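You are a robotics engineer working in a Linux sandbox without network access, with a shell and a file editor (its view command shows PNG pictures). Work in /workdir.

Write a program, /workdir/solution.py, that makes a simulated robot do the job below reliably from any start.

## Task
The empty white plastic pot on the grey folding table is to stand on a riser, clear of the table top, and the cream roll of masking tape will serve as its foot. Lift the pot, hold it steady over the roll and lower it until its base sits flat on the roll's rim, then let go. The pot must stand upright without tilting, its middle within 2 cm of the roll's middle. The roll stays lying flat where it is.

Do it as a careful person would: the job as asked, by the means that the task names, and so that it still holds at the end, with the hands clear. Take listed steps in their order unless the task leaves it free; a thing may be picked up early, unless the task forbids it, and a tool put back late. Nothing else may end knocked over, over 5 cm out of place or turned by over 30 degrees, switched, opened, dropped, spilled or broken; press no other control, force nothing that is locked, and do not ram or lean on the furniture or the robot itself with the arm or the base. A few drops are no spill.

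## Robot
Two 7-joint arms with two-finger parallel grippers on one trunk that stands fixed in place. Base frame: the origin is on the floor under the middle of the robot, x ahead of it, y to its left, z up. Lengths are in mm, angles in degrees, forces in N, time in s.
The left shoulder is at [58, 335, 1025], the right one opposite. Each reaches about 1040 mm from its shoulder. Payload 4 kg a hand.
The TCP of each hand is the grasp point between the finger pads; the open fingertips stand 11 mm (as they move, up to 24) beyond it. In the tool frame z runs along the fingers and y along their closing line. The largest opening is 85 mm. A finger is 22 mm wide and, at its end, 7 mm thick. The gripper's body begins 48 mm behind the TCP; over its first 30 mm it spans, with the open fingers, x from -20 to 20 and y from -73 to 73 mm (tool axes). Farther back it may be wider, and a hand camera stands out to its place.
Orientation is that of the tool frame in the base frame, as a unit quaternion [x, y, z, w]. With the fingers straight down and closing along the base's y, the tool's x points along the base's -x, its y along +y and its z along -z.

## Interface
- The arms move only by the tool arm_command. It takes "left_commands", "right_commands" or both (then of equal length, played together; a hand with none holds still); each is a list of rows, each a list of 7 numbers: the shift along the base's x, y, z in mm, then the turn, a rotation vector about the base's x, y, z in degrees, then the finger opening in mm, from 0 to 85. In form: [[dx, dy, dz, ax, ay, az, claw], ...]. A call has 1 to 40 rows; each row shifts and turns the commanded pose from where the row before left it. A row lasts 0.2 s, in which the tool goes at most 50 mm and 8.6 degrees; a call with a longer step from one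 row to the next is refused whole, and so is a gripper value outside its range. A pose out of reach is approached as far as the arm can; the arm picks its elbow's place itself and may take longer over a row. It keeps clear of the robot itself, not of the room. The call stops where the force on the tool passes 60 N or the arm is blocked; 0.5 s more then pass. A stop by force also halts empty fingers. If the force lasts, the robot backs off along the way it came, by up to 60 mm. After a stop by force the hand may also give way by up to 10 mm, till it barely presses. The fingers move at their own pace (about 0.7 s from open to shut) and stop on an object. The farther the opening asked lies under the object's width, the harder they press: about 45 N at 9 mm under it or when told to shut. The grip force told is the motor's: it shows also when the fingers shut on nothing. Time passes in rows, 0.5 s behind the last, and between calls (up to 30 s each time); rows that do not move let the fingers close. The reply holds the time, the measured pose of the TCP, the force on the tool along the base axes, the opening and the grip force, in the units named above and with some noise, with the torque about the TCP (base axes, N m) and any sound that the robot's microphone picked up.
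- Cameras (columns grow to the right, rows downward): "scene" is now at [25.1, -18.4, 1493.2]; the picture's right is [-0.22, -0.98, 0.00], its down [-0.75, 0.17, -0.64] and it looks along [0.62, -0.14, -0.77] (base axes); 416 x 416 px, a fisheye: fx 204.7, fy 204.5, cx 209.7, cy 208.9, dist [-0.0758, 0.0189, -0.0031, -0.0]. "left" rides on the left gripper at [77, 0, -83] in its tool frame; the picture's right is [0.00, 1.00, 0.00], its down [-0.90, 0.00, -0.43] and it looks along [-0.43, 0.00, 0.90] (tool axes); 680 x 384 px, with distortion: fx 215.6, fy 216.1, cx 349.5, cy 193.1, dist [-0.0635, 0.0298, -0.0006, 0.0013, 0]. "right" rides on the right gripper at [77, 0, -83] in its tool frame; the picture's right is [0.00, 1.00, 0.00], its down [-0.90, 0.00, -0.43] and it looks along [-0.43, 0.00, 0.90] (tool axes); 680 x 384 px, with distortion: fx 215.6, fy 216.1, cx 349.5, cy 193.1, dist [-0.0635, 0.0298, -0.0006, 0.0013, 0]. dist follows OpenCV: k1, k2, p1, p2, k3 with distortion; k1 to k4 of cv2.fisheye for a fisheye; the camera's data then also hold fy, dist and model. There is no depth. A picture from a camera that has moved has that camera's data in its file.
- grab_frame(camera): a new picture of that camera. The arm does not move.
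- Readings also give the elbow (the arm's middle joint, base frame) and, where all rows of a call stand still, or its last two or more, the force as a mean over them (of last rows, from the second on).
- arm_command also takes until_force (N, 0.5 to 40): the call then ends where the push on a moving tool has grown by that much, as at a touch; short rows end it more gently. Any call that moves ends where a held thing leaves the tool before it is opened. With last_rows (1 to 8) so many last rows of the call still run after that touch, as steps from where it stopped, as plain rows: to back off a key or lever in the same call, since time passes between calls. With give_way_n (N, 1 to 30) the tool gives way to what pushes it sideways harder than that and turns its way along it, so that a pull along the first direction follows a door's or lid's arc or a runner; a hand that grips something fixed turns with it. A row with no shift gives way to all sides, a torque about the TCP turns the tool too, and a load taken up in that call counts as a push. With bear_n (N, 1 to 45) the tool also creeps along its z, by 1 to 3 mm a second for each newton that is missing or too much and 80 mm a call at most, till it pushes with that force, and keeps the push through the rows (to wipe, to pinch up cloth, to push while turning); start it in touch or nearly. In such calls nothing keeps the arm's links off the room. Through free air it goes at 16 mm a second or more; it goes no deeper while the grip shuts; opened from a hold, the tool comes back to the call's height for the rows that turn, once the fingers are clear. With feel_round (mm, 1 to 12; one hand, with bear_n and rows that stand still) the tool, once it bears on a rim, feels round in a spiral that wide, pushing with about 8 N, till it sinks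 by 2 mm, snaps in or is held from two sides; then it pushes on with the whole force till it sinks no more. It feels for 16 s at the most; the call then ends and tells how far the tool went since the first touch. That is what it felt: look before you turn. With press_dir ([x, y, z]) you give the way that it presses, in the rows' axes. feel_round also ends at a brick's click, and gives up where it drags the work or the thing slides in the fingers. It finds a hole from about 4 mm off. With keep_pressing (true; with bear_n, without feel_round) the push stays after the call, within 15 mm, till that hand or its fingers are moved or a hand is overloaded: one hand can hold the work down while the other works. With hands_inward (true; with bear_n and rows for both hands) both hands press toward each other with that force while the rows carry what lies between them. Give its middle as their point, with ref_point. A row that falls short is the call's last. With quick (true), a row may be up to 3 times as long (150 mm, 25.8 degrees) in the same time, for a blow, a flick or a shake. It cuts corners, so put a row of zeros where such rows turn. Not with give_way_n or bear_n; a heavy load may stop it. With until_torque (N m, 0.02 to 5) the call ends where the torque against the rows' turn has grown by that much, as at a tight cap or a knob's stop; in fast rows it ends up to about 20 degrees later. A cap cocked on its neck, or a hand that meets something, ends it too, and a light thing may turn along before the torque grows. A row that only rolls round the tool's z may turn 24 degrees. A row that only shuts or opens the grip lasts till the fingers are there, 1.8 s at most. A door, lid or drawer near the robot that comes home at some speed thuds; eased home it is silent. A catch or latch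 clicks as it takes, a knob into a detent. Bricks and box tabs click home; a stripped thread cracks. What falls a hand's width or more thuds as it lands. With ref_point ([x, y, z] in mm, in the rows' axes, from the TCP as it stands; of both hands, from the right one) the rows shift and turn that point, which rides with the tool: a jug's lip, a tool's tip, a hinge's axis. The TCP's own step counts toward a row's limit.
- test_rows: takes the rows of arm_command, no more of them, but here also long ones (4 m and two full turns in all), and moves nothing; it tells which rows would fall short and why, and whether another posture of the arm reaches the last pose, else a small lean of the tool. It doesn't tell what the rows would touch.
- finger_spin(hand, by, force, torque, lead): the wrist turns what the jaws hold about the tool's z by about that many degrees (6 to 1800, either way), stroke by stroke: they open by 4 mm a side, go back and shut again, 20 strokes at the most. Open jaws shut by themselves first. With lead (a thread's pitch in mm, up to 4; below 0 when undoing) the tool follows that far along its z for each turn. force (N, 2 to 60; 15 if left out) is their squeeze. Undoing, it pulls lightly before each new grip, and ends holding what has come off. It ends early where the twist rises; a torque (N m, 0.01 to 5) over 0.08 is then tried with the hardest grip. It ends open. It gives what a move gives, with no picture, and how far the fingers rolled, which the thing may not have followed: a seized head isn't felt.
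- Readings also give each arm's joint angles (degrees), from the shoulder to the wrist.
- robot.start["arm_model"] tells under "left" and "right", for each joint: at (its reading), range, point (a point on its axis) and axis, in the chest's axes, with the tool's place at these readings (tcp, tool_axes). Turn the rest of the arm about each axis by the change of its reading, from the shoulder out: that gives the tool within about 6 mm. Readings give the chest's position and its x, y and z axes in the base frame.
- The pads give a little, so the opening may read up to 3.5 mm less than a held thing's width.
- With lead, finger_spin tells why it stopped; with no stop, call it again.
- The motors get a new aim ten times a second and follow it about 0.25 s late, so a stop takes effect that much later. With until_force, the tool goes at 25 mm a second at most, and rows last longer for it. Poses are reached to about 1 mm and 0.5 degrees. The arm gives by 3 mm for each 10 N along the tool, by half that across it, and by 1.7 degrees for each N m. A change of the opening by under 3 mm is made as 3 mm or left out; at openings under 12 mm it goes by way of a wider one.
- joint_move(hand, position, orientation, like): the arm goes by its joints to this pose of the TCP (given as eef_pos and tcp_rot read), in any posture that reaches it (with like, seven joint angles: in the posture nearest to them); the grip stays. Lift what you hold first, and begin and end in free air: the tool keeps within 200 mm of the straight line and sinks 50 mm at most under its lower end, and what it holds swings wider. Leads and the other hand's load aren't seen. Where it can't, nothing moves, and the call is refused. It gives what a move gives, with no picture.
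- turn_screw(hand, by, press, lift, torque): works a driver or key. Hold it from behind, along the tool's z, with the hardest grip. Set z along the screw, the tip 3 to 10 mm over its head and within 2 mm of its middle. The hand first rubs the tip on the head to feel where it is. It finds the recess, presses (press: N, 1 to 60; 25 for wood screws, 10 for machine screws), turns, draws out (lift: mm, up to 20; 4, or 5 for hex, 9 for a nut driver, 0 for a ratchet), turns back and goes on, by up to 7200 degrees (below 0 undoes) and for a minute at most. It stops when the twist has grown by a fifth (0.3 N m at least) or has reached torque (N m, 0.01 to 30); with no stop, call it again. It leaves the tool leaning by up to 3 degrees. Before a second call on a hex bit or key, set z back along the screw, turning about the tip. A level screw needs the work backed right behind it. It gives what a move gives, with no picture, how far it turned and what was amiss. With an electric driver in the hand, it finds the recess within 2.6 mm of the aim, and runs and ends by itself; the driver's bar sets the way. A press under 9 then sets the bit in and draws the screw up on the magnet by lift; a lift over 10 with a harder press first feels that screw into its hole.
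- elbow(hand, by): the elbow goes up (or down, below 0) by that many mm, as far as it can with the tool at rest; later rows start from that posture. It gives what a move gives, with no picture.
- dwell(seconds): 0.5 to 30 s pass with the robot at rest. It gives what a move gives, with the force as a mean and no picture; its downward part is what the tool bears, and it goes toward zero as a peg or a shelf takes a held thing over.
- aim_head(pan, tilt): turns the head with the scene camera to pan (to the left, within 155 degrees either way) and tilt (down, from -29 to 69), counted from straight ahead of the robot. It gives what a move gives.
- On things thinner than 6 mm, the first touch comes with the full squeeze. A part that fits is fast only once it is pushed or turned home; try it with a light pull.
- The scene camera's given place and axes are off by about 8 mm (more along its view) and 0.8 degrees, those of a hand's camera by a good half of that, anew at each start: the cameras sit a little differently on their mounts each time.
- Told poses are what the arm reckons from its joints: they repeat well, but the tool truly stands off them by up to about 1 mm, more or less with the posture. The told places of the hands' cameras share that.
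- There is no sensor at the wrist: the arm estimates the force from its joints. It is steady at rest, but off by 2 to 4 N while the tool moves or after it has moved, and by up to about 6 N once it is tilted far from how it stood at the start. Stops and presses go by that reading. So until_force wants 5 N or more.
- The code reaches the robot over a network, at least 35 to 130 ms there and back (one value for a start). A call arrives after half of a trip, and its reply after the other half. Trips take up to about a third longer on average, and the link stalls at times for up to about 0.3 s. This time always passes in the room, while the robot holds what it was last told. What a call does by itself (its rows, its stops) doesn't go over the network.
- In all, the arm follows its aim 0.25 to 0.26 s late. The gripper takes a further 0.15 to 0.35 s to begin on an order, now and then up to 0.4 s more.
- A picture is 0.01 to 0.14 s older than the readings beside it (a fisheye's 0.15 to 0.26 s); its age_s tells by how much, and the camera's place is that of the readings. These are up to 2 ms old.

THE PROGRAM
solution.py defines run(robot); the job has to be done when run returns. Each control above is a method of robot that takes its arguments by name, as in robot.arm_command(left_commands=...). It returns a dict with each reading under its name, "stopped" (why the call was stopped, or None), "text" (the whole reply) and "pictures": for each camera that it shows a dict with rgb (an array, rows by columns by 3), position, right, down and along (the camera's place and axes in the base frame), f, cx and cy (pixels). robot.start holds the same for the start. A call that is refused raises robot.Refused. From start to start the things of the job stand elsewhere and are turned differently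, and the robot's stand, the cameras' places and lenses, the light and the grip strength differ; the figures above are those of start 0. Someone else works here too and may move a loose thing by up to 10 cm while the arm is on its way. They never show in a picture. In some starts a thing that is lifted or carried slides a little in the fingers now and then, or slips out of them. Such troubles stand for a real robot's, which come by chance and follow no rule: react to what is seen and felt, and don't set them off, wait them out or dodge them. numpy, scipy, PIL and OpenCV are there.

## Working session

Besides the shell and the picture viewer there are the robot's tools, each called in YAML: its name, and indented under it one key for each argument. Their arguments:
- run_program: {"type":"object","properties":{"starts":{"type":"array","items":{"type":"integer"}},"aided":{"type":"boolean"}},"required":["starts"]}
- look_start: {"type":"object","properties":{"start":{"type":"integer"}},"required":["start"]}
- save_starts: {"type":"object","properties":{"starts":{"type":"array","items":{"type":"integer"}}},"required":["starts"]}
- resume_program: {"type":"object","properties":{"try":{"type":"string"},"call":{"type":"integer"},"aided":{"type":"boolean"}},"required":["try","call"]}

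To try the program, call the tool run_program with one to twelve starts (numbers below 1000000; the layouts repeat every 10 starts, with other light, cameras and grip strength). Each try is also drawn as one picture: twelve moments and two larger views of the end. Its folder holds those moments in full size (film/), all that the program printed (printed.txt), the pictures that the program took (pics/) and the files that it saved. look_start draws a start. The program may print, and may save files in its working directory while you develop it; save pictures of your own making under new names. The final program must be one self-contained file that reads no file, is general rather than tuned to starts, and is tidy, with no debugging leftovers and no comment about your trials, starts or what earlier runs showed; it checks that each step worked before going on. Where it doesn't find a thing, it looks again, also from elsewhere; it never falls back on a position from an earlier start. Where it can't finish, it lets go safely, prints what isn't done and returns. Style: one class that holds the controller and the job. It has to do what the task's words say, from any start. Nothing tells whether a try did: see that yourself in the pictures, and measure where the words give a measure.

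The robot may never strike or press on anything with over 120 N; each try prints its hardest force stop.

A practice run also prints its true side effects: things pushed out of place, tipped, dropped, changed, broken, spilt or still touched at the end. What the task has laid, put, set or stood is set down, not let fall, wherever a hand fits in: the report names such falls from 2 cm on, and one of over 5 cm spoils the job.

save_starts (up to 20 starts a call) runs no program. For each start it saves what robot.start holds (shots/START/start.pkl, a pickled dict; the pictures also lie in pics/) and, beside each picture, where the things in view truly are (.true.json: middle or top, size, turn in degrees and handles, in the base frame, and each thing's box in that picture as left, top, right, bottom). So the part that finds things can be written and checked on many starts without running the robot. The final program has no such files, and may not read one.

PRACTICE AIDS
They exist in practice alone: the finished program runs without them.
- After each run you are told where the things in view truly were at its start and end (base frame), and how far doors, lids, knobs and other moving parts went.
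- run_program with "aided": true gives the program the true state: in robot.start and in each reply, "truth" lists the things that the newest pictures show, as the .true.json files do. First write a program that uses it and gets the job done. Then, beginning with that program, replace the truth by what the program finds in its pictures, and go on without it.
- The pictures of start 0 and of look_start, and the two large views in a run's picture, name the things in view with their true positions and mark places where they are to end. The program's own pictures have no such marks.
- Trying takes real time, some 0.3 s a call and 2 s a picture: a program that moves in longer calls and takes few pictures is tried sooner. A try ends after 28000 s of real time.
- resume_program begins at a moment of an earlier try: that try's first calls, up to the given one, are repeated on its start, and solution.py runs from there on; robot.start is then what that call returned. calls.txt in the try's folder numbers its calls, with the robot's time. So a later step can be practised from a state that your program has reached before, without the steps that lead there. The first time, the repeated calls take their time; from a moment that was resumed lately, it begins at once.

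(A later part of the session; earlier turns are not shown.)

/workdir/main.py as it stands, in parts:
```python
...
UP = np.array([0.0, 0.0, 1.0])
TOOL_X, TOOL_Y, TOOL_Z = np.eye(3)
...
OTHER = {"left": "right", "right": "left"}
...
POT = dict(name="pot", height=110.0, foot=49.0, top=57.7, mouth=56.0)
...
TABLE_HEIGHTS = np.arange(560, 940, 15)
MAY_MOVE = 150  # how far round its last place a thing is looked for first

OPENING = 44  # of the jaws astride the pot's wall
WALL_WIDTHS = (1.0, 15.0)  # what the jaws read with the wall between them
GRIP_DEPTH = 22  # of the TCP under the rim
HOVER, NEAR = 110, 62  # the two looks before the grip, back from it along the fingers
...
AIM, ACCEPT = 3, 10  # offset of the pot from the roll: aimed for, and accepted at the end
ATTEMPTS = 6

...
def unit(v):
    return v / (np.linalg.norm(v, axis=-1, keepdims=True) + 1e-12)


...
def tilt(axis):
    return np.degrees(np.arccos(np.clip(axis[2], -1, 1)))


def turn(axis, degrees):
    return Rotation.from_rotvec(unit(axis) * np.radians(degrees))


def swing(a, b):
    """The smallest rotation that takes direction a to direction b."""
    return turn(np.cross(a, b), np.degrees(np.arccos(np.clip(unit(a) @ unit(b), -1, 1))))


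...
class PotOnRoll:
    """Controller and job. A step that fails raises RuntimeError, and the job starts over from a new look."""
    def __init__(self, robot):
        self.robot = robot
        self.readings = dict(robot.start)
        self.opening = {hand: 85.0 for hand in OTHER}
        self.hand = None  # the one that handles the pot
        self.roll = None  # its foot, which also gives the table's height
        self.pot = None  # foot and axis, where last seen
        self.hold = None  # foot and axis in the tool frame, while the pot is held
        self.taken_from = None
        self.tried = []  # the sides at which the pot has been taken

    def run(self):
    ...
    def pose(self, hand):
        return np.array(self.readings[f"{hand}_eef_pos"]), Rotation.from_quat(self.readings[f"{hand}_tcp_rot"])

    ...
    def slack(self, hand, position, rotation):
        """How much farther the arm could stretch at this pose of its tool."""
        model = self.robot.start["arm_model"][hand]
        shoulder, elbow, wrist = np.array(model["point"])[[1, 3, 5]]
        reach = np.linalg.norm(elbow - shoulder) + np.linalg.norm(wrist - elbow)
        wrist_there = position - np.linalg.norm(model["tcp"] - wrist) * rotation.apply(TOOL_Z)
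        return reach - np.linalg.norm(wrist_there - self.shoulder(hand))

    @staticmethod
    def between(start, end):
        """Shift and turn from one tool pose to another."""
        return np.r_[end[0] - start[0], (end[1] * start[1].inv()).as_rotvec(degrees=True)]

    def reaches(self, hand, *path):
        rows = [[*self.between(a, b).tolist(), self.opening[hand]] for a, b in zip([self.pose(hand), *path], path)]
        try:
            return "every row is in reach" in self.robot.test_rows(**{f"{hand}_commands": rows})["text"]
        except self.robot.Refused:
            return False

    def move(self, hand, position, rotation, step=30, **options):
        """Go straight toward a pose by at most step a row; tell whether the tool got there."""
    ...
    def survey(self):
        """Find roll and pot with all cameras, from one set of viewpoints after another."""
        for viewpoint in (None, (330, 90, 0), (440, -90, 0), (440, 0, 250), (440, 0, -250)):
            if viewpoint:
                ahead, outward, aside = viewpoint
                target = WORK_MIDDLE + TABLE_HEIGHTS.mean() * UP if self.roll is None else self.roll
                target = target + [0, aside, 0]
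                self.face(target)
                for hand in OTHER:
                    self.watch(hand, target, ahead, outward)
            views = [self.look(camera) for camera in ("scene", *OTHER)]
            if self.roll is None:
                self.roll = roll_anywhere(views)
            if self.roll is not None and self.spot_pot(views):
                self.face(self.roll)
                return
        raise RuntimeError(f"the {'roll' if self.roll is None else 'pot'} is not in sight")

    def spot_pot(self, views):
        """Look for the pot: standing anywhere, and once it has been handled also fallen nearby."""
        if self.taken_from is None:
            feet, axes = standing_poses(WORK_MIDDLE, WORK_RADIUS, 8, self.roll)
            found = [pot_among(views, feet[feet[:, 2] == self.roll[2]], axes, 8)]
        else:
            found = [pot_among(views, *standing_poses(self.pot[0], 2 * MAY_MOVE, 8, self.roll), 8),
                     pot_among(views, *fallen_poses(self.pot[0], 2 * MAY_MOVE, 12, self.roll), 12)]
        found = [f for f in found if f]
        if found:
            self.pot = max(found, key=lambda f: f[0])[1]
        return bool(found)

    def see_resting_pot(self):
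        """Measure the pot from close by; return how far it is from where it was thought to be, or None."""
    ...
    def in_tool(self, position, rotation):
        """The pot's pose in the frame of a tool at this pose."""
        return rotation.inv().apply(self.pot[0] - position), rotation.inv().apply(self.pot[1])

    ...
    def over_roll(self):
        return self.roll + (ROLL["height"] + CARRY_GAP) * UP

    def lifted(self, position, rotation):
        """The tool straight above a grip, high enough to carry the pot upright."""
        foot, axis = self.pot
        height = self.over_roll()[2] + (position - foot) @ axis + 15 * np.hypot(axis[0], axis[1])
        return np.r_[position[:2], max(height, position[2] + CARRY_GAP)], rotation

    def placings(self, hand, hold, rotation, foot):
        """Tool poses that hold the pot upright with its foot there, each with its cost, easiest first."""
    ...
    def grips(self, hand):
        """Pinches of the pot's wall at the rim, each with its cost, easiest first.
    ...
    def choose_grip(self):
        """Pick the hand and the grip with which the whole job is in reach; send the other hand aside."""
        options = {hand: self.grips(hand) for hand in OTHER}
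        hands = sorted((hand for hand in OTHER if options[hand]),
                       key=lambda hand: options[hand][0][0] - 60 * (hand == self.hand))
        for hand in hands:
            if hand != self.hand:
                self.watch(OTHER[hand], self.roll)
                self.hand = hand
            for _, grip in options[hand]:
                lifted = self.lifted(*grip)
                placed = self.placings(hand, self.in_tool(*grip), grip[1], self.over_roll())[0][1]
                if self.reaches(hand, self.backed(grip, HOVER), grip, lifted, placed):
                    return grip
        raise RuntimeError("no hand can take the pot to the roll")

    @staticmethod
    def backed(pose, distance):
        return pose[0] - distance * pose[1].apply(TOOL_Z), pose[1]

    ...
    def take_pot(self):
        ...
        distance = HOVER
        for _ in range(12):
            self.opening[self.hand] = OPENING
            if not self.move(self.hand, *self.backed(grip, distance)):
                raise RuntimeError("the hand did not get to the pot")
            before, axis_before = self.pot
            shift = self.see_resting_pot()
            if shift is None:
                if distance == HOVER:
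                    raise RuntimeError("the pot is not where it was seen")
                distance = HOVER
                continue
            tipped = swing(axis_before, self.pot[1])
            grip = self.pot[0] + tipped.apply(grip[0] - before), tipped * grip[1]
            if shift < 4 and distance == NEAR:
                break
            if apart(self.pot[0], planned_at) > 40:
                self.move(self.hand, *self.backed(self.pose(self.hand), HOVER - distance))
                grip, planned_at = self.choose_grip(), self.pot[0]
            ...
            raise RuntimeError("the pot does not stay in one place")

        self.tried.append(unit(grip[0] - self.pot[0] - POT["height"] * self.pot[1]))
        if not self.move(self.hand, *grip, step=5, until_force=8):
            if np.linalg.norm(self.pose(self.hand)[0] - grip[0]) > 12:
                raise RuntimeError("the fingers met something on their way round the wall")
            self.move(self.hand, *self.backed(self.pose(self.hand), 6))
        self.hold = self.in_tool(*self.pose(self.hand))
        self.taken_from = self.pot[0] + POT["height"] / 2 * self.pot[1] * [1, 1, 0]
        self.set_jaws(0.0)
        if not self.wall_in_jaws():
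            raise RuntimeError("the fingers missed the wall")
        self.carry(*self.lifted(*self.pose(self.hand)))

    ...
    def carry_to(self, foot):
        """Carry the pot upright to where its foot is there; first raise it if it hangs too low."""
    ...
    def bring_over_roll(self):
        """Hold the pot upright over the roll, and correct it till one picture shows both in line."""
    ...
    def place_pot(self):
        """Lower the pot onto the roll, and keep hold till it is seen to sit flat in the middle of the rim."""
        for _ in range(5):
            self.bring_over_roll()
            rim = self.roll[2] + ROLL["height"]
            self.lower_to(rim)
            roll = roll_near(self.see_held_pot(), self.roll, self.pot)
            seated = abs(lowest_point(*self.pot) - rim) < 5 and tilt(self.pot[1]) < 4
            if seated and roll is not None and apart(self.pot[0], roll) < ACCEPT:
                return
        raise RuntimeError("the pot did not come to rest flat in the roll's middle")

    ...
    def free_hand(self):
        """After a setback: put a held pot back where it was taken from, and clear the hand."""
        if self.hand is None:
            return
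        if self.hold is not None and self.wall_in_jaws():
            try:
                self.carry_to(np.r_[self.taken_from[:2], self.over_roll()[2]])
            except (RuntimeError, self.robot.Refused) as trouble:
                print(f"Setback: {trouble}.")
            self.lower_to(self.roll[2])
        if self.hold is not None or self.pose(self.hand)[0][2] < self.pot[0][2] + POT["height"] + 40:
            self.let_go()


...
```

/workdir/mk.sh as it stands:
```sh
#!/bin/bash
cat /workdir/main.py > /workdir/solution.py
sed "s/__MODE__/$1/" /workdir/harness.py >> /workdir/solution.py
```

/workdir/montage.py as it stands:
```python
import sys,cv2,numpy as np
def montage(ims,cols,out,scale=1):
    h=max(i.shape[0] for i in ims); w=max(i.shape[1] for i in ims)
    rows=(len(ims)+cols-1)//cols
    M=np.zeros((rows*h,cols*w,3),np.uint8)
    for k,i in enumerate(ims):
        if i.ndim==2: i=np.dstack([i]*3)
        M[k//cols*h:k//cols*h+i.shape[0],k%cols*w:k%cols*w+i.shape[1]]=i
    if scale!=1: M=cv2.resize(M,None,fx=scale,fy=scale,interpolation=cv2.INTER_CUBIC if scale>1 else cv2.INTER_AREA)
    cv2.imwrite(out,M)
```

run_program:
  starts: [210,211,212,213,216,218]
  aided: true

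```text
start 210: the program ran to its end; ended at 77 s after 72 calls; force stops 0; side effects: mixing pot tipped; picture: runs/008_start210/film.png
truly, at the start (base frame, mm): mixing pot middle [693.0, 71.0, 790.0], turned 135.0 degrees; masking tape roll middle [526.0, -23.0, 759.0], turned 83.0 degrees; abrasive disc middle [449.0, -173.0, 766.0], turned 135.0 degrees; organizer latch middle [545.0, -262.0, 794.0], turned to -0.0 degrees (shut 0.0, open 70.0); abrasive disc carton middle [431.0, -198.0, 750.0], turned -135.0 degrees; wire nut middle [583.0, -357.0, 751.0], turned -177.0 degrees; corner bracket middle [640.0, -301.0, 759.0], turned 149.0 degrees; corner bracket middle [682.0, -258.0, 759.0], turned 164.0 degrees; organizer lid middle [716.0, -332.0, 799.0], turned to -0.0 degrees (shut 0.0, open 110.0)
truly, at the end (base frame, mm): mixing pot middle [645.0, 117.0, 787.0], turned 141.0 degrees; masking tape roll middle [526.0, -23.0, 759.0], turned 83.0 degrees; organizer latch middle [545.0, -262.0, 794.0], turned to -0.0 degrees (shut 0.0, open 70.0); wire nut middle [541.0, -400.0, 751.0], turned 168.0 degrees; wire nut middle [583.0, -357.0, 751.0], turned -177.0 degrees; abrasive disc middle [449.0, -173.0, 766.0], turned 135.0 degrees; abrasive disc carton middle [431.0, -198.0, 750.0], turned -135.0 degrees; organizer lid middle [716.0, -332.0, 799.0], turned to -0.0 degrees (shut 0.0, open 110.0); corner bracket middle [640.0, -301.0, 759.0], turned 149.0 degrees; wire nut middle [654.0, -513.0, 751.0], turned -179.0 degrees; corner bracket middle [682.0, -258.0, 759.0], turned 164.0 degrees; screw organizer middle [716.0, -334.0, 766.0], turned -135.0 degrees; corner bracket middle [753.0, -414.0, 759.0], turned 142.0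 degrees; driver bit middle [739.0, -201.0, 742.0], turned 135.0 degrees
truly, parts that move: organizer latch turns from 0 (shut) to 70 (open) degrees: -0 at the start, -0 to -0 on the way, -0 at the end; organizer lid turns from 0 (shut) to 110 (open) degrees: -0 at the start, -0 to -0 on the way, -0 at the end
drop 2 0.65
Setback: the pot has slipped out of the fingers.
Setback: no hand can take the pot to the roll.
Setback: no hand can take the pot to the roll.
Setback: no hand can take the pot to the roll.
Setback: no hand can take the pot to the roll.
Setback: no hand can take the pot to the roll.
Not done: the pot could not be stood on the roll, or not be seen to stand there.

start 211: the program ran to its end; ended at 83 s after 77 calls; force stops 0; side effects: mixing pot tipped; picture: runs/008_start211/film.png
truly, at the start (base frame, mm): mixing pot middle [693.0, 0.0, 790.0], turned 135.0 degrees; masking tape roll middle [583.0, -166.0, 759.0], turned 26.0 degrees; organizer latch middle [545.0, -333.0, 794.0], turned to -0.0 degrees (shut 0.0, open 70.0); abrasive disc middle [449.0, -244.0, 766.0], turned 135.0 degrees; abrasive disc carton middle [431.0, -269.0, 750.0], turned -135.0 degrees; wire nut middle [583.0, -428.0, 751.0], turned -177.0 degrees; corner bracket middle [640.0, -371.0, 759.0], turned 149.0 degrees; organizer lid middle [716.0, -403.0, 799.0], turned to -0.0 degrees (shut 0.0, open 110.0); corner bracket middle [682.0, -329.0, 759.0], turned 164.0 degrees; screw organizer middle [716.0, -404.0, 766.0], turned -135.0 degrees
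truly, at the end (base frame, mm): mixing pot middle [682.0, -19.0, 787.0], turned 150.0 degrees; masking tape roll middle [583.0, -166.0, 759.0], turned 26.0 degrees; organizer latch middle [545.0, -333.0, 794.0], turned to -0.0 degrees (shut 0.0, open 70.0); abrasive disc middle [449.0, -244.0, 766.0], turned 135.0 degrees; abrasive disc carton middle [431.0, -269.0, 750.0], turned -135.0 degrees; corner bracket middle [640.0, -371.0, 759.0], turned 149.0 degrees; organizer lid middle [716.0, -403.0, 799.0], turned to -0.0 degrees (shut 0.0, open 110.0); corner bracket middle [682.0, -329.0, 759.0], turned 164.0 degrees; screw organizer middle [716.0, -404.0, 766.0], turned -135.0 degrees; corner bracket middle [753.0, -484.0, 759.0], turned 142.0 degrees
truly, parts that move: organizer latch turns from 0 (shut) to 70 (open) degrees: -0 at the start, -0 to -0 on the way, -0 at the end; organizer lid turns from 0 (shut) to 110 (open) degrees: -0 at the start, -0 to -0 on the way, -0 at the end
drop 2 0.66
Setback: the pot has slipped out of the fingers.
Setback: no hand can take the pot to the roll.
Setback: no hand can take the pot to the roll.
Setback: no hand can take the pot to the roll.
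Setback: no hand can take the pot to the roll.
Setback: no hand can take the pot to the roll.
Not done: the pot could not be stood on the roll, or not be seen to stand there.

start 212: the program ran to its end; ended at 79 s after 158 calls; force stops 0; side effects: mixing pot tipped; picture: runs/008_start212/film.png
truly, at the start (base frame, mm): mixing pot middle [658.0, 106.0, 790.0], turned 135.0 degrees; masking tape roll middle [549.0, -25.0, 759.0], turned 114.0 degrees; organizer latch middle [510.0, -227.0, 794.0], turned to -0.0 degrees (shut 0.0, open 70.0); abrasive disc middle [414.0, -138.0, 766.0], turned 135.0 degrees; abrasive disc carton middle [396.0, -163.0, 750.0], turned -135.0 degrees; corner bracket middle [605.0, -265.0, 759.0], turned 149.0 degrees; organizer lid middle [681.0, -297.0, 799.0], turned to -0.0 degrees (shut 0.0, open 110.0); wire nut middle [548.0, -322.0, 751.0], turned -177.0 degrees; corner bracket middle [647.0, -223.0, 759.0], turned 164.0 degrees; screw organizer middle [680.0, -298.0, 766.0], turned -135.0 degrees; driver bit middle [746.0, -123.0, 742.0], turned 135.0 degrees; wire nut middle [661.0, -435.0, 751.0], turned 140.0 degrees; corner bracket middle [760.0, -336.0, 759.0], turned -166.0 degrees; wire nut middle [619.0, -477.0, 751.0], turned -179.0 degrees; driver bit middle [859.0, -237.0, 742.0], turned 135.0 degrees
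truly, at the end (base frame, mm): mixing pot middle [567.0, 148.0, 787.0], turned 167.0 degrees; masking tape roll middle [549.0, -25.0, 759.0], turned 114.0 degrees; organizer latch middle [510.0, -227.0, 794.0], turned to -0.0 degrees (shut 0.0, open 70.0); wire nut middle [506.0, -364.0, 751.0], turned 168.0 degrees; wire nut middle [548.0, -322.0, 751.0], turned -177.0 degrees; organizer lid middle [681.0, -297.0, 799.0], turned to -0.0 degrees (shut 0.0, open 110.0); corner bracket middle [605.0, -265.0, 759.0], turned 149.0 degrees; wire nut middle [619.0, -477.0, 751.0], turned -179.0 degrees; abrasive disc middle [414.0, -138.0, 766.0], turned 135.0 degrees; abrasive disc carton middle [396.0, -163.0, 750.0], turned -135.0 degrees; screw organizer middle [680.0, -298.0, 766.0], turned -135.0 degrees; corner bracket middle [647.0, -223.0, 759.0], turned 164.0 degrees; corner bracket middle [718.0, -378.0, 759.0], turned 142.0 degrees; corner bracket middle [760.0, -336.0, 759.0], turned -166.0 degrees
truly, parts that move: organizer latch turns from 0 (shut) to 70 (open) degrees: -0 at the start, -0 to -0 on the way, -0 at the end; organizer lid turns from 0 (shut) to 110 (open) degrees: -0 at the start, -0 to -0 on the way, -0 at the end
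drop 2 0.57
Setback: the pot has slipped out of the fingers.
Setback: no hand can take the pot to the roll.
Setback: no hand can take the pot to the roll.
Setback: no hand can take the pot to the roll.
Setback: no hand can take the pot to the roll.
Setback: no hand can take the pot to the roll.
Not done: the pot could not be stood on the roll, or not be seen to stand there.

start 213: the program ran to its end; ended at 74 s after 57 calls; force stops 0; side effects: mixing pot tipped; picture: runs/008_start213/film.png
truly, at the start (base frame, mm): mixing pot middle [693.0, 71.0, 790.0], turned 135.0 degrees; masking tape roll middle [585.0, -47.0, 759.0], turned -41.0 degrees; abrasive disc middle [449.0, -173.0, 766.0], turned 135.0 degrees; organizer latch middle [545.0, -262.0, 794.0], turned to -0.0 degrees (shut 0.0, open 70.0); abrasive disc carton middle [431.0, -198.0, 750.0], turned -135.0 degrees; wire nut middle [583.0, -357.0, 751.0], turned -177.0 degrees; corner bracket middle [640.0, -301.0, 759.0], turned 149.0 degrees; corner bracket middle [682.0, -258.0, 759.0], turned 164.0 degrees; organizer lid middle [716.0, -332.0, 799.0], turned to -0.0 degrees (shut 0.0, open 110.0)
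truly, at the end (base frame, mm): mixing pot middle [691.0, 96.0, 787.0], turned 147.0 degrees; masking tape roll middle [585.0, -47.0, 759.0], turned -41.0 degrees; organizer latch middle [545.0, -262.0, 794.0], turned to -0.0 degrees (shut 0.0, open 70.0); wire nut middle [541.0, -400.0, 751.0], turned 168.0 degrees; wire nut middle [583.0, -357.0, 751.0], turned -177.0 degrees; abrasive disc middle [449.0, -173.0, 766.0], turned 135.0 degrees; abrasive disc carton middle [431.0, -198.0, 750.0], turned -135.0 degrees; organizer lid middle [716.0, -332.0, 799.0], turned to -0.0 degrees (shut 0.0, open 110.0); corner bracket middle [640.0, -301.0, 759.0], turned 149.0 degrees; wire nut middle [654.0, -513.0, 751.0], turned -179.0 degrees; corner bracket middle [682.0, -258.0, 759.0], turned 164.0 degrees; screw organizer middle [716.0, -334.0, 766.0], turned -135.0 degrees; corner bracket middle [753.0, -414.0, 759.0], turned 142.0 degrees; driver bit middle [781.0, -159.0, 742.0], turned 135.0 degrees; driver bit middle [739.0, -201.0, 742.0], turned 135.0 degrees; corner bracket middle [795.0, -371.0, 759.0], turned -166.0 degrees
truly, parts that move: organizer latch turns from 0 (shut) to 70 (open) degrees: -0 at the start, -0 to -0 on the way, -0 at the end; organizer lid turns from 0 (shut) to 110 (open) degrees: -0 at the start, -0 to -0 on the way, -0 at the end
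drop 2 0.65
Setback: the pot has slipped out of the fingers.
Setback: no hand can take the pot to the roll.
Setback: no hand can take the pot to the roll.
Setback: no hand can take the pot to the roll.
Setback: no hand can take the pot to the roll.
Setback: no hand can take the pot to the roll.
Not done: the pot could not be stood on the roll, or not be seen to stand there.

start 216: the program ran to its end; ended at 102 s after 75 calls; force stops 0; side effects: mixing pot tipped; picture: runs/008_start216/film.png
truly, at the start (base frame, mm): mixing pot middle [728.0, 35.0, 790.0], turned 135.0 degrees; masking tape roll middle [599.0, -103.0, 759.0], turned -81.0 degrees; organizer latch middle [580.0, -297.0, 794.0], turned to -0.0 degrees (shut 0.0, open 70.0); abrasive disc middle [484.0, -209.0, 766.0], turned 135.0 degrees; abrasive disc carton middle [467.0, -233.0, 750.0], turned -135.0 degrees; wire nut middle [619.0, -392.0, 751.0], turned -177.0 degrees; corner bracket middle [675.0, -336.0, 759.0], turned 149.0 degrees; organizer lid middle [751.0, -368.0, 799.0], turned to -0.0 degrees (shut 0.0, open 110.0); corner bracket middle [718.0, -293.0, 759.0], turned 164.0 degrees; screw organizer middle [751.0, -369.0, 766.0], turned -135.0 degrees
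truly, at the end (base frame, mm): masking tape roll middle [599.0, -103.0, 759.0], turned -81.0 degrees; abrasive disc middle [484.0, -209.0, 766.0], turned 135.0 degrees; organizer latch middle [580.0, -297.0, 794.0], turned to -0.0 degrees (shut 0.0, open 70.0); abrasive disc carton middle [467.0, -233.0, 750.0], turned -135.0 degrees; corner bracket middle [675.0, -336.0, 759.0], turned 149.0 degrees; organizer lid middle [751.0, -368.0, 799.0], turned to -0.0 degrees (shut 0.0, open 110.0); corner bracket middle [718.0, -293.0, 759.0], turned 164.0 degrees; screw organizer middle [751.0, -369.0, 766.0], turned -135.0 degrees; corner bracket middle [788.0, -449.0, 759.0], turned 142.0 degrees
truly, parts that move: organizer latch turns from 0 (shut) to 70 (open) degrees: -0 at the start, -0 to -0 on the way, -0 at the end; organizer lid turns from 0 (shut) to 110 (open) degrees: -0 at the start, -0 to -0 on the way, -0 at the end
drop 2 0.42
Setback: the pot has slipped out of the fingers.
Setback: the pot is not where it was seen.
Setback: the pot is not where it was seen.
Setback: the pot is not where it was seen.
Setback: the pot is not where it was seen.
Setback: the pot is not where it was seen.
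Not done: the pot could not be stood on the roll, or not be seen to stand there.

start 218: the program ran to its end; ended at 115 s after 84 calls; force stops 0; side effects: none; picture: runs/008_start218/film.png
truly, at the start (base frame, mm): mixing pot middle [728.0, 106.0, 790.0], turned 135.0 degrees; masking tape roll middle [598.0, -8.0, 759.0], turned -61.0 degrees; abrasive disc middle [484.0, -138.0, 766.0], turned 135.0 degrees; abrasive disc carton middle [467.0, -163.0, 750.0], turned -135.0 degrees; organizer latch middle [580.0, -227.0, 794.0], turned to -0.0 degrees (shut 0.0, open 70.0); wire nut middle [619.0, -322.0, 751.0], turned -177.0 degrees; corner bracket middle [675.0, -265.0, 759.0], turned 149.0 degrees
truly, at the end (base frame, mm): mixing pot middle [597.0, -8.0, 838.0], turned 168.0 degrees; masking tape roll middle [598.0, -8.0, 759.0], turned -61.0 degrees; organizer latch middle [580.0, -227.0, 794.0], turned to -0.0 degrees (shut 0.0, open 70.0); wire nut middle [576.0, -364.0, 751.0], turned 168.0 degrees; wire nut middle [619.0, -322.0, 751.0], turned -177.0 degrees; abrasive disc carton middle [467.0, -163.0, 750.0], turned -135.0 degrees; abrasive disc middle [484.0, -138.0, 766.0], turned 135.0 degrees; corner bracket middle [675.0, -265.0, 759.0], turned 149.0 degrees; organizer lid middle [751.0, -297.0, 799.0], turned to -0.0 degrees (shut 0.0, open 110.0); wire nut middle [689.0, -477.0, 751.0], turned -179.0 degrees; screw organizer middle [751.0, -298.0, 766.0], turned -135.0 degrees; corner bracket middle [718.0, -223.0, 759.0], turned 164.0 degrees; corner bracket middle [788.0, -378.0, 759.0], turned 142.0 degrees
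truly, parts that move: organizer latch turns from 0 (shut) to 70 (open) degrees: -0 at the start, -0 to -0 on the way, -0 at the end; organizer lid turns from 0 (shut) to 110 (open) degrees: -0 at the start, -0 to -0 on the way, -0 at the end
drop 2 0.47
Setback: the pot has slipped out of the fingers.
Setback: the held pot cannot be made out.
Done: the pot stands on the roll, 0.9 mm off its middle.
```

```bash
cd /workdir && for s in 210 211 212 213 216 218; do echo "== $s"; grep -A400 DROPPED runs/008_start$s/log.txt | grep -E "survey:|survey left|rest:|held:" | head -7 | cut -c1-150; grep test_rows runs/008_start$s/log.txt | tail -1 | cut -c1-220; done
python3 - <<'EOF'
import glob,cv2
from montage import montage
ims=[]
for s in (210,211,212,213,216,218):
    fs=sorted(glob.glob(f'runs/008_start{s}/pics/*_scene.png'))
    i=cv2.imread(fs[2])[90:290,110:310]; i=cv2.resize(i,(384,384),interpolation=cv2.INTER_CUBIC); cv2.putText(i,str(s),(5,20),0,0.7,(0,255,255),2); ims.append(i)
montage(ims,3,'view/fall.png',1)
EOF
```

```text
== 210
 grab_frame survey/survey left  pot=[645.0, 117.0, 787.0] t88 roll=[526.0, -23.0, 759.0] t0
  survey: roll [525. -25. 739.] pot [607.  71. 789.] [0.63 0.78 0.06]
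 grab_frame survey/survey left  pot=[645.0, 117.0, 787.0] t88 roll=[526.0, -23.0, 759.0] t0
  survey: roll [525. -25. 739.] pot [607.  71. 789.] [0.63 0.78 0.06]
 grab_frame survey/survey left  pot=[645.0, 117.0, 787.0] t88 roll=[526.0, -23.0, 759.0] t0
  survey: roll [525. -25. 739.] pot [607.  71. 789.] [0.63 0.78 0.06]
 grab_frame survey/survey left  pot=[645.0, 117.0, 787.0] t88 roll=[526.0, -23.0, 759.0] t0
 test_rows choose_grip/reaches left hand would fall short: row 1, 2, 3, 4 (row 1: joint 7 at its end (1 is at the shoulder); short by 128.0 mm and 70.0 degrees; another posture of t
== 211
 grab_frame survey/survey left  pot=[682.0, -19.0, 787.0] t88 roll=[583.0, -166.0, 759.0] t0
  survey: roll [ 579. -161.  734.] pot [646. -61. 783.] [0.5  0.86 0.05]
 grab_frame survey/survey left  pot=[682.0, -19.0, 787.0] t88 roll=[583.0, -166.0, 759.0] t0
  survey: roll [ 579. -161.  734.] pot [658. -68. 785.] [0.52 0.86 0.05]
 grab_frame survey/survey left  pot=[682.0, -19.0, 787.0] t88 roll=[583.0, -166.0, 759.0] t0
  survey: roll [ 579. -161.  734.] pot [658. -68. 785.] [0.52 0.86 0.05]
 grab_frame survey/survey left  pot=[682.0, -19.0, 787.0] t88 roll=[583.0, -166.0, 759.0] t0
 test_rows choose_grip/reaches left hand would fall short: row 1, 2, 3, 4 (row 1: joint 6, 7 at its end (1 is at the shoulder); short by 236.0 mm and 61.0 degrees; another posture o
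== 212
 grab_frame survey/survey left  pot=[567.0, 148.0, 787.0] t88 roll=[549.0, -25.0, 759.0] t0
  survey: roll [547. -21. 736.] pot [554.  96. 786.] [0.14 0.99 0.05]
 grab_frame survey/survey left  pot=[567.0, 148.0, 787.0] t88 roll=[549.0, -25.0, 759.0] t0
  survey: roll [547. -21. 736.] pot [554.  96. 786.] [0.14 0.99 0.04]
 grab_frame survey/survey left  pot=[567.0, 148.0, 787.0] t88 roll=[549.0, -25.0, 759.0] t0
  survey: roll [547. -21. 736.] pot [554.  96. 786.] [0.14 0.99 0.04]
 grab_frame survey/survey left  pot=[567.0, 148.0, 787.0] t88 roll=[549.0, -25.0, 759.0] t0
 test_rows choose_grip/reaches left hand would fall short: row 1, 2, 3, 4 (row 1: joint 6, 7 at its end (1 is at the shoulder); short by 79.0 mm and 30.0 degrees; another posture of
== 213
 grab_frame survey/survey left  pot=[691.0, 96.0, 787.0] t88 roll=[585.0, -47.0, 759.0] t0
  survey: roll [586. -43. 735.] pot [660.  53. 785.] [0.55 0.83 0.06]
 grab_frame survey/survey left  pot=[691.0, 96.0, 787.0] t88 roll=[585.0, -47.0, 759.0] t0
  survey: roll [586. -43. 735.] pot [660.  53. 785.] [0.55 0.83 0.07]
 grab_frame survey/survey left  pot=[691.0, 96.0, 787.0] t88 roll=[585.0, -47.0, 759.0] t0
  survey: roll [586. -43. 735.] pot [660.  53. 785.] [0.55 0.83 0.07]
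 grab_frame survey/survey left  pot=[691.0, 96.0, 787.0] t88 roll=[585.0, -47.0, 759.0] t0
 test_rows choose_grip/reaches left hand would fall short: row 1, 2, 3, 4 (row 1: joint 7 at its end (1 is at the shoulder); short by 129.0 mm and 82.0 degrees; another posture of t
== 216
 grab_frame survey/survey left  pot=[212.0, 215.0, 52.0] t88 roll=[599.0, -103.0, 759.0] t0
  survey: roll [ 598. -107.  739.] pot [625. -81. 766.] [-0.74  0.01  0.68]
  rest: shift None pot [625. -81. 766.] [-0.74  0.01  0.68] table 739
 grab_frame survey/survey left roll=[599.0, -103.0, 759.0] t0
  survey: roll [ 598. -107.  739.] pot [622. -79. 766.] [-0.73 -0.02  0.69]
  rest: shift None pot [622. -79. 766.] [-0.73 -0.02  0.69] table 739
 grab_frame survey/survey left roll=[599.0, -103.0, 759.0] t0
 test_rows choose_grip/reaches every row is in reach
== 218
 grab_frame survey/survey left  pot=[676.0, 151.0, 787.0] t88 roll=[597.0, -8.0, 759.0] t0
  survey: roll [593.  -3. 742.] pot [653. 103. 792.] [0.33 0.94 0.06]
  rest: shift 6.93607904389983 pot [660. 104. 795.] [0.33 0.94 0.01] table 739
  rest: shift 0.5634973455081992 pot [660. 104. 794.] [0.33 0.94 0.01] table 738
  held: pot [662. 102. 895.] tilt 90.3 roll [593.  -3. 738.]
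  held: pot [597.  -6. 813.] tilt 2.8 roll [593.  -3. 738.]
 grab_frame survey/survey left  pot=[680.0, 163.0, 790.0] t0 roll=[597.0, -8.0, 759.0] t0
 test_rows carry_to/reaches every row is in reach
```

View /workdir/view/fall.png

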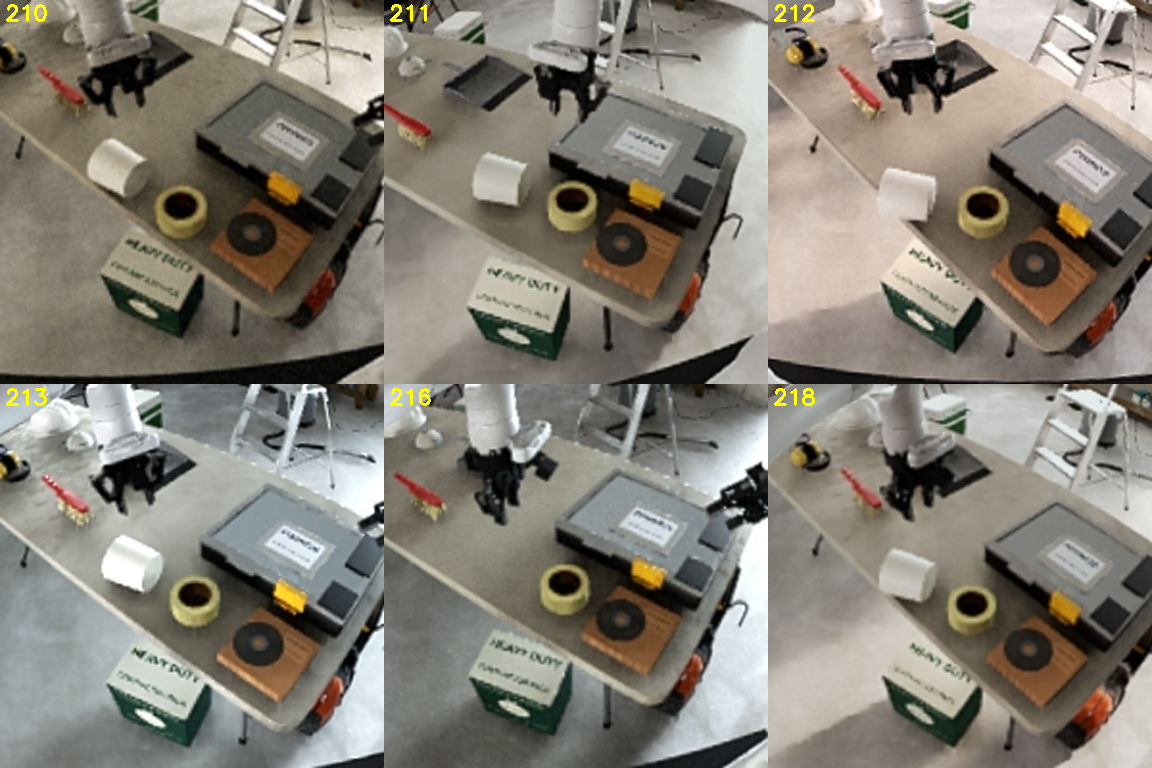

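```bash
cd /workdir && python3 - <<'EOF'
import pickle,numpy as np
s=pickle.load(open('shots/0/start.pkl','rb'))
for h in ('left','right'):
    m=s['arm_model'][h]; print(h,m.keys()); print(m['at'],m['range'],m['axis'][6],m['tool_axes'])
print([k for k in s])
EOF
grep -A400 DROPPED runs/008_start218/log.txt | cut -c1-170 | sed -n '5,42p'
```

```text
left dict_keys(['at', 'range', 'point', 'axis', 'slides', 'tcp', 'tool_axes'])
[-20.18, 10.07, -44.92, 89.35, 7.12, 83.5, 154.91] [[-175.0, 175.0], [-126.0, 126.0], [-175.0, 175.0], [2.0, 145.0], [-175.0, 175.0], [-117.0, 117.0], [-175.0, 175.0]] [0.0005, -0.0005, -1.0] [[-1.0, 0.0002, -0.0005], [0.0002, 1.0, -0.0005], [0.0005, -0.0005, -1.0]]
right dict_keys(['at', 'range', 'point', 'axis', 'slides', 'tcp', 'tool_axes'])
[-21.55, 16.61, -57.4, 83.25, 13.95, 87.5, 144.72] [[-175.0, 175.0], [-126.0, 126.0], [-175.0, 175.0], [2.0, 145.0], [-175.0, 175.0], [-117.0, 117.0], [-175.0, 175.0]] [-0.0027, -0.0019, 1.0] [[-1.0, -0.0003, -0.0027], [-0.0003, 1.0, 0.0019], [0.0027, 0.0019, -1.0]]
['stopped', 'text', 't', 'left_eef_pos', 'left_tcp_rot', 'left_ft_force', 'left_ft_torque', 'left_width', 'left_grip_force', 'left_joint angles', 'left_elbow', 'right_eef_pos', 'right_tcp_rot', 'right_ft_force', 'right_ft_torque', 'right_width', 'right_grip_force', 'right_joint angles', 'right_elbow', 'chest position', 'chest axes', 'head pan, tilt', 'pictures', 'arm_model']
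 grab_frame survey/survey scene  pot=[676.0, 151.0, 787.0] t88 roll=[597.0, -8.0, 759.0] t0
 grab_frame survey/survey left  pot=[676.0, 151.0, 787.0] t88 roll=[597.0, -8.0, 759.0] t0
 grab_frame survey/survey right  pot=[676.0, 151.0, 787.0] t88 roll=[597.0, -8.0, 759.0] t0
35.0 aim_head survey/face
  survey: roll [593.  -3. 742.] pot [653. 103. 792.] [0.33 0.94 0.06]
 test_rows choose_grip/reaches left hand would fall short: row 1 (row 1: joint 6 at its end (1 is at the shoulder); short by 159.0 mm and 111.0 degrees; another posture o
 test_rows choose_grip/reaches left hand would fall short: row 1, 2, 3, 4 (row 1: joint 7 at its end (1 is at the shoulder); short by 99.0 mm and 57.0 degrees; another po
 test_rows choose_grip/reaches left hand would fall short: row 1, 2, 3, 4 (row 1: joint 7 at its end (1 is at the shoulder); short by 103.0 mm and 59.0 degrees; another p
 test_rows choose_grip/reaches left hand would fall short: row 1, 2, 3, 4 (row 1: joint 7 at its end (1 is at the shoulder); short by 95.0 mm and 68.0 degrees; another po
 test_rows choose_grip/reaches left hand would fall short: row 1, 2, 3, 4 (row 1: joint 7 at its end (1 is at the shoulder); short by 107.0 mm and 73.0 degrees; another p
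 test_rows choose_grip/reaches left hand would fall short: row 1, 2, 3, 4 (row 1: joint 7 at its end (1 is at the shoulder); short by 92.0 mm and 56.0 degrees; another po
 test_rows choose_grip/reaches left hand would fall short: row 1, 2, 3, 4 (row 1: joint 7 at its end (1 is at the shoulder); short by 93.0 mm and 56.0 degrees; another po
 test_rows choose_grip/reaches left hand would fall short: row 1, 2, 3, 4 (row 1: joint 7 at its end (1 is at the shoulder); short by 88.0 mm and 66.0 degrees; another po
 test_rows choose_grip/reaches every row is in reach
41.0 arm_command take_pot l n=24 pos=[683.0, 269.0, 902.0] w=44.0 F=[-1.0, -0.5, -3.4] stop=None
 grab_frame see_resting_pot/see_resting_pot left  pot=[676.0, 151.0, 787.0] t88 roll=[597.0, -8.0, 759.0] t0
  rest: shift 6.93607904389983 pot [660. 104. 795.] [0.33 0.94 0.01] table 739
42.4 arm_command take_pot l n=2 pos=[708.0, 235.0, 873.0] w=44.0 F=[-1.2, -1.7, -2.9] stop=None
 grab_frame see_resting_pot/see_resting_pot left  pot=[676.0, 151.0, 787.0] t88 roll=[597.0, -8.0, 759.0] t0
  rest: shift 0.5634973455081992 pot [660. 104. 794.] [0.33 0.94 0.01] table 738
45.9 arm_command take_pot l n=13 pos=[727.0, 188.0, 839.0] w=44.0 F=[-0.1, -0.6, -2.1] stop=None
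47.3 arm_command take_pot/set_jaws l n=1 pos=[727.0, 188.0, 839.0] w=5.2 F=[-0.2, -0.7, -2.0] stop=None
49.1 arm_command carry/carry l n=6 pos=[726.0, 188.0, 933.0] w=5.2 F=[-1.5, -0.8, -5.1] stop=None
 grab_frame see_held_pot/see_held_pot left  pot=[681.0, 147.0, 887.0] t88 roll=[597.0, -8.0, 759.0] t0
  held: pot [662. 102. 895.] tilt 90.3 roll [593.  -3. 738.]
54.6 arm_command carry/carry l n=23 pos=[727.0, 188.0, 934.0] w=4.8 F=[2.4, -2.8, -0.8] stop=None
 test_rows carry_to/reaches every row is in reach
58.6 arm_command carry/carry l n=17 pos=[603.0, -50.0, 920.0] w=4.4 F=[3.0, -1.6, -1.3] stop=None
 grab_frame see_held_pot/see_held_pot left  pot=[596.0, 1.0, 863.0] t4 roll=[597.0, -8.0, 759.0] t0
  held: pot [597.  -6. 813.] tilt 2.8 roll [593.  -3. 738.]
 grab_frame bring_over_roll/search_roll right  pot=[596.0, 1.0, 863.0] t4 roll=[597.0, -8.0, 759.0] t0
 grab_frame bring_over_roll/search_roll scene  pot=[596.0, 1.0, 863.0] t4 roll=[597.0, -8.0, 759.0] t0
61.1 arm_command carry/carry l n=2 pos=[602.0, -50.0, 946.0] w=4.4 F=[2.4, -1.7, -0.1] stop=None
 test_rows carry_to/reaches every row is in reach
62.9 arm_command carry/carry l n=5 pos=[525.0, -67.0, 941.0] w=4.4 F=[4.2, -1.2, -2.3] stop=None
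 grab_frame see_held_pot/see_held_pot left  pot=[516.0, -15.0, 886.0] t2 roll=[597.0, -8.0, 759.0] t0
 test_rows carry_to/reaches every row is in reach
66.9 arm_command carry/carry l n=16 pos=[689.0, 110.0, 922.0] w=4.4 F=[2.0, -2.1, -0.1] stop=None
```

```bash
cd /workdir && cat > t9.py <<'EOF'
import pickle
from main import *
class R: pass
r=R(); r.start=pickle.load(open('shots/0/start.pkl','rb'))
j=PotOnRoll(r); j.roll=np.array([599.,-103,735])
for x in (560,660,730,780,830,880):
    line=f'{x}: '
    for y in (-100,0,100,200):
        j.pot=np.array([x,y,735.]),UP
        for h in OTHER:
            g=j.grips(h)
            if not g: line+=f' {h[0]}:none      '; continue
            c,(p,rot)=g[0]; X=rot.apply(TOOL_X)
            line+=f' {h[0]}:{c:3.0f} l{tilt(-rot.apply(TOOL_Z)):2.0f} y{np.degrees(np.arctan2(-X[1],-X[0])):4.0f}'
        line+=' |'
    print(line)
EOF
python3 t9.py
```

```text
560:  l:  6 l 5 y  -0 r:  6 l 5 y  -0 | l:  6 l 5 y  -0 r:  6 l 5 y  -0 | l:  6 l 5 y  -0 r:  6 l 5 y  -0 | l:  6 l 5 y  -0 r: 20 l 5 y -30 |
660:  l: 31 l 5 y  50 r:  6 l 5 y  -0 | l:  7 l 5 y  10 r:  7 l 5 y -10 | l:  6 l 5 y  -0 r: 32 l 5 y -50 | l:  6 l 5 y  -0 r: 92 l16 y -89 |
730:  l: 89 l16 y  99 r: 15 l 5 y -40 | l: 42 l 5 y  50 r: 42 l 5 y -50 | l: 15 l 5 y  40 r: 89 l16 y -99 | l: 12 l 5 y  30 r:116 l30 y -97 |
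780:  l:116 l30 y  97 r: 52 l 5 y -60 | l: 87 l16 y 109 r: 87 l16 y-109 | l: 51 l 5 y  60 r:116 l30 y -97 | l: 30 l 5 y  70 r:139 l30 y-117 |
830:  l:129 l30 y 127 r: 99 l16 y-119 | l:118 l30 y 107 r:118 l30 y-107 | l: 99 l16 y 119 r:129 l30 y-127 | l: 77 l 5 y  70 r:151 l40 y-116 |
880:  l:151 l40 y 116 r:121 l30 y-117 | l:132 l30 y 127 r:132 l30 y-127 | l:121 l30 y 117 r:151 l40 y-116 | l:121 l30 y 117 r:181 l50 y-115 |
```

```bash
cd /workdir && python3 - <<'EOF'
s=open('main.py').read()
def rep(a,b):
    global s
    assert s.count(a)==1,(s.count(a),a)
    s=s.replace(a,b)
rep('ATTEMPTS = 6','ATTEMPTS = 8')
rep('''        self.taken_from = None
        self.tried = []  # the sides at which the pot has been taken
''','''        self.first_place = None  # where the pot was first seen
        self.tried = []  # the sides at which the pot has been taken
        self.viewpoints = list(VIEWPOINTS)
''')
rep('''MAY_MOVE = 150  # how far round its last place a thing is looked for first
''','''MAY_MOVE = 150  # how far round its last place a thing is looked for first
# The cameras as they stand, then: hands ahead of and outward from the shoulders, and all aimed aside.
VIEWPOINTS = (None, (330, 90, 0), (440, -90, 0), (440, 0, 250), (440, 0, -250))
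''')
rep('''        for viewpoint in (None, (330, 90, 0), (440, -90, 0), (440, 0, 250), (440, 0, -250)):
''','''        for viewpoint in self.viewpoints:
''')
rep('''        if self.taken_from is None:
            feet, axes''','''        if not self.tried:
            feet, axes''')
rep('''            self.pot = max(found, key=lambda f: f[0])[1]
''','''            self.pot = max(found, key=lambda f: f[0])[1]
            if not self.tried:
                self.first_place = self.pot[0]
''')
rep('''                if distance == HOVER:
                    raise''','''                if distance == HOVER:
                    self.viewpoints.append(self.viewpoints.pop(0))
                    raise''')
rep('''        self.taken_from = self.pot[0] + POT["height"] / 2 * self.pot[1] * [1, 1, 0]
''','')
rep('''    @staticmethod
    def between(start, end):''','''    def unwound(self, hand):
        """The tool's pose with the wrist's last joint turned to the middle of its range."""
        model = self.robot.start["arm_model"][hand]
        axis = np.array(model["tool_axes"]) @ model["axis"][-1]
        position, rotation = self.pose(hand)
        return position, rotation * turn(axis, np.mean(model["range"][-1]) - self.readings[f"{hand}_joint angles"][-1])

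    @staticmethod
    def between(start, end):''')
rep('''                lifted = self.lifted(*grip)
                placed = self.placings(hand, self.in_tool(*grip), grip[1], self.over_roll())[0][1]
                if self.reaches(hand, self.backed(grip, HOVER), grip, lifted, placed):
                    return grip
''','''                lifted = self.lifted(*grip)
                righted = lifted[0], swing(self.pot[1], UP) * grip[1]
                placed = self.placings(hand, self.in_tool(*grip), grip[1], self.over_roll())[0][1]
                path = self.backed(grip, HOVER), grip, lifted, righted, placed
                if self.reaches(hand, *path):
                    return grip
                if self.reaches(hand, self.unwound(hand), *path) and self.move(hand, *self.unwound(hand)):
                    return grip
''')
rep('''        for _ in range(5):
            self.bring_over_roll()
''','''        if tilt(-self.hold[1]) > 25:
            raise RuntimeError("this slanted grip hides the roll, so the pot has to be taken anew")
        for _ in range(5):
            self.bring_over_roll()
''')
rep('''        """After a setback: put a held pot back where it was taken from, and clear the hand."""''',
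    '''        """After a setback: stand a held pot beside the roll, toward its first place, and clear the hand."""''')
rep('''            try:
                self.carry_to(np.r_[self.taken_from[:2], self.over_roll()[2]])
''','''            way = (self.first_place - self.roll) * [1, 1, 0]
            try:
                self.carry_to(self.over_roll() + unit(way) * np.clip(np.linalg.norm(way), 120, 200))
''')
open('main.py','w').write(s)
EOF
./mk.sh "(2, 0.42, 0.68)" && python3 -c "import solution"
```

```text
(no output)
```

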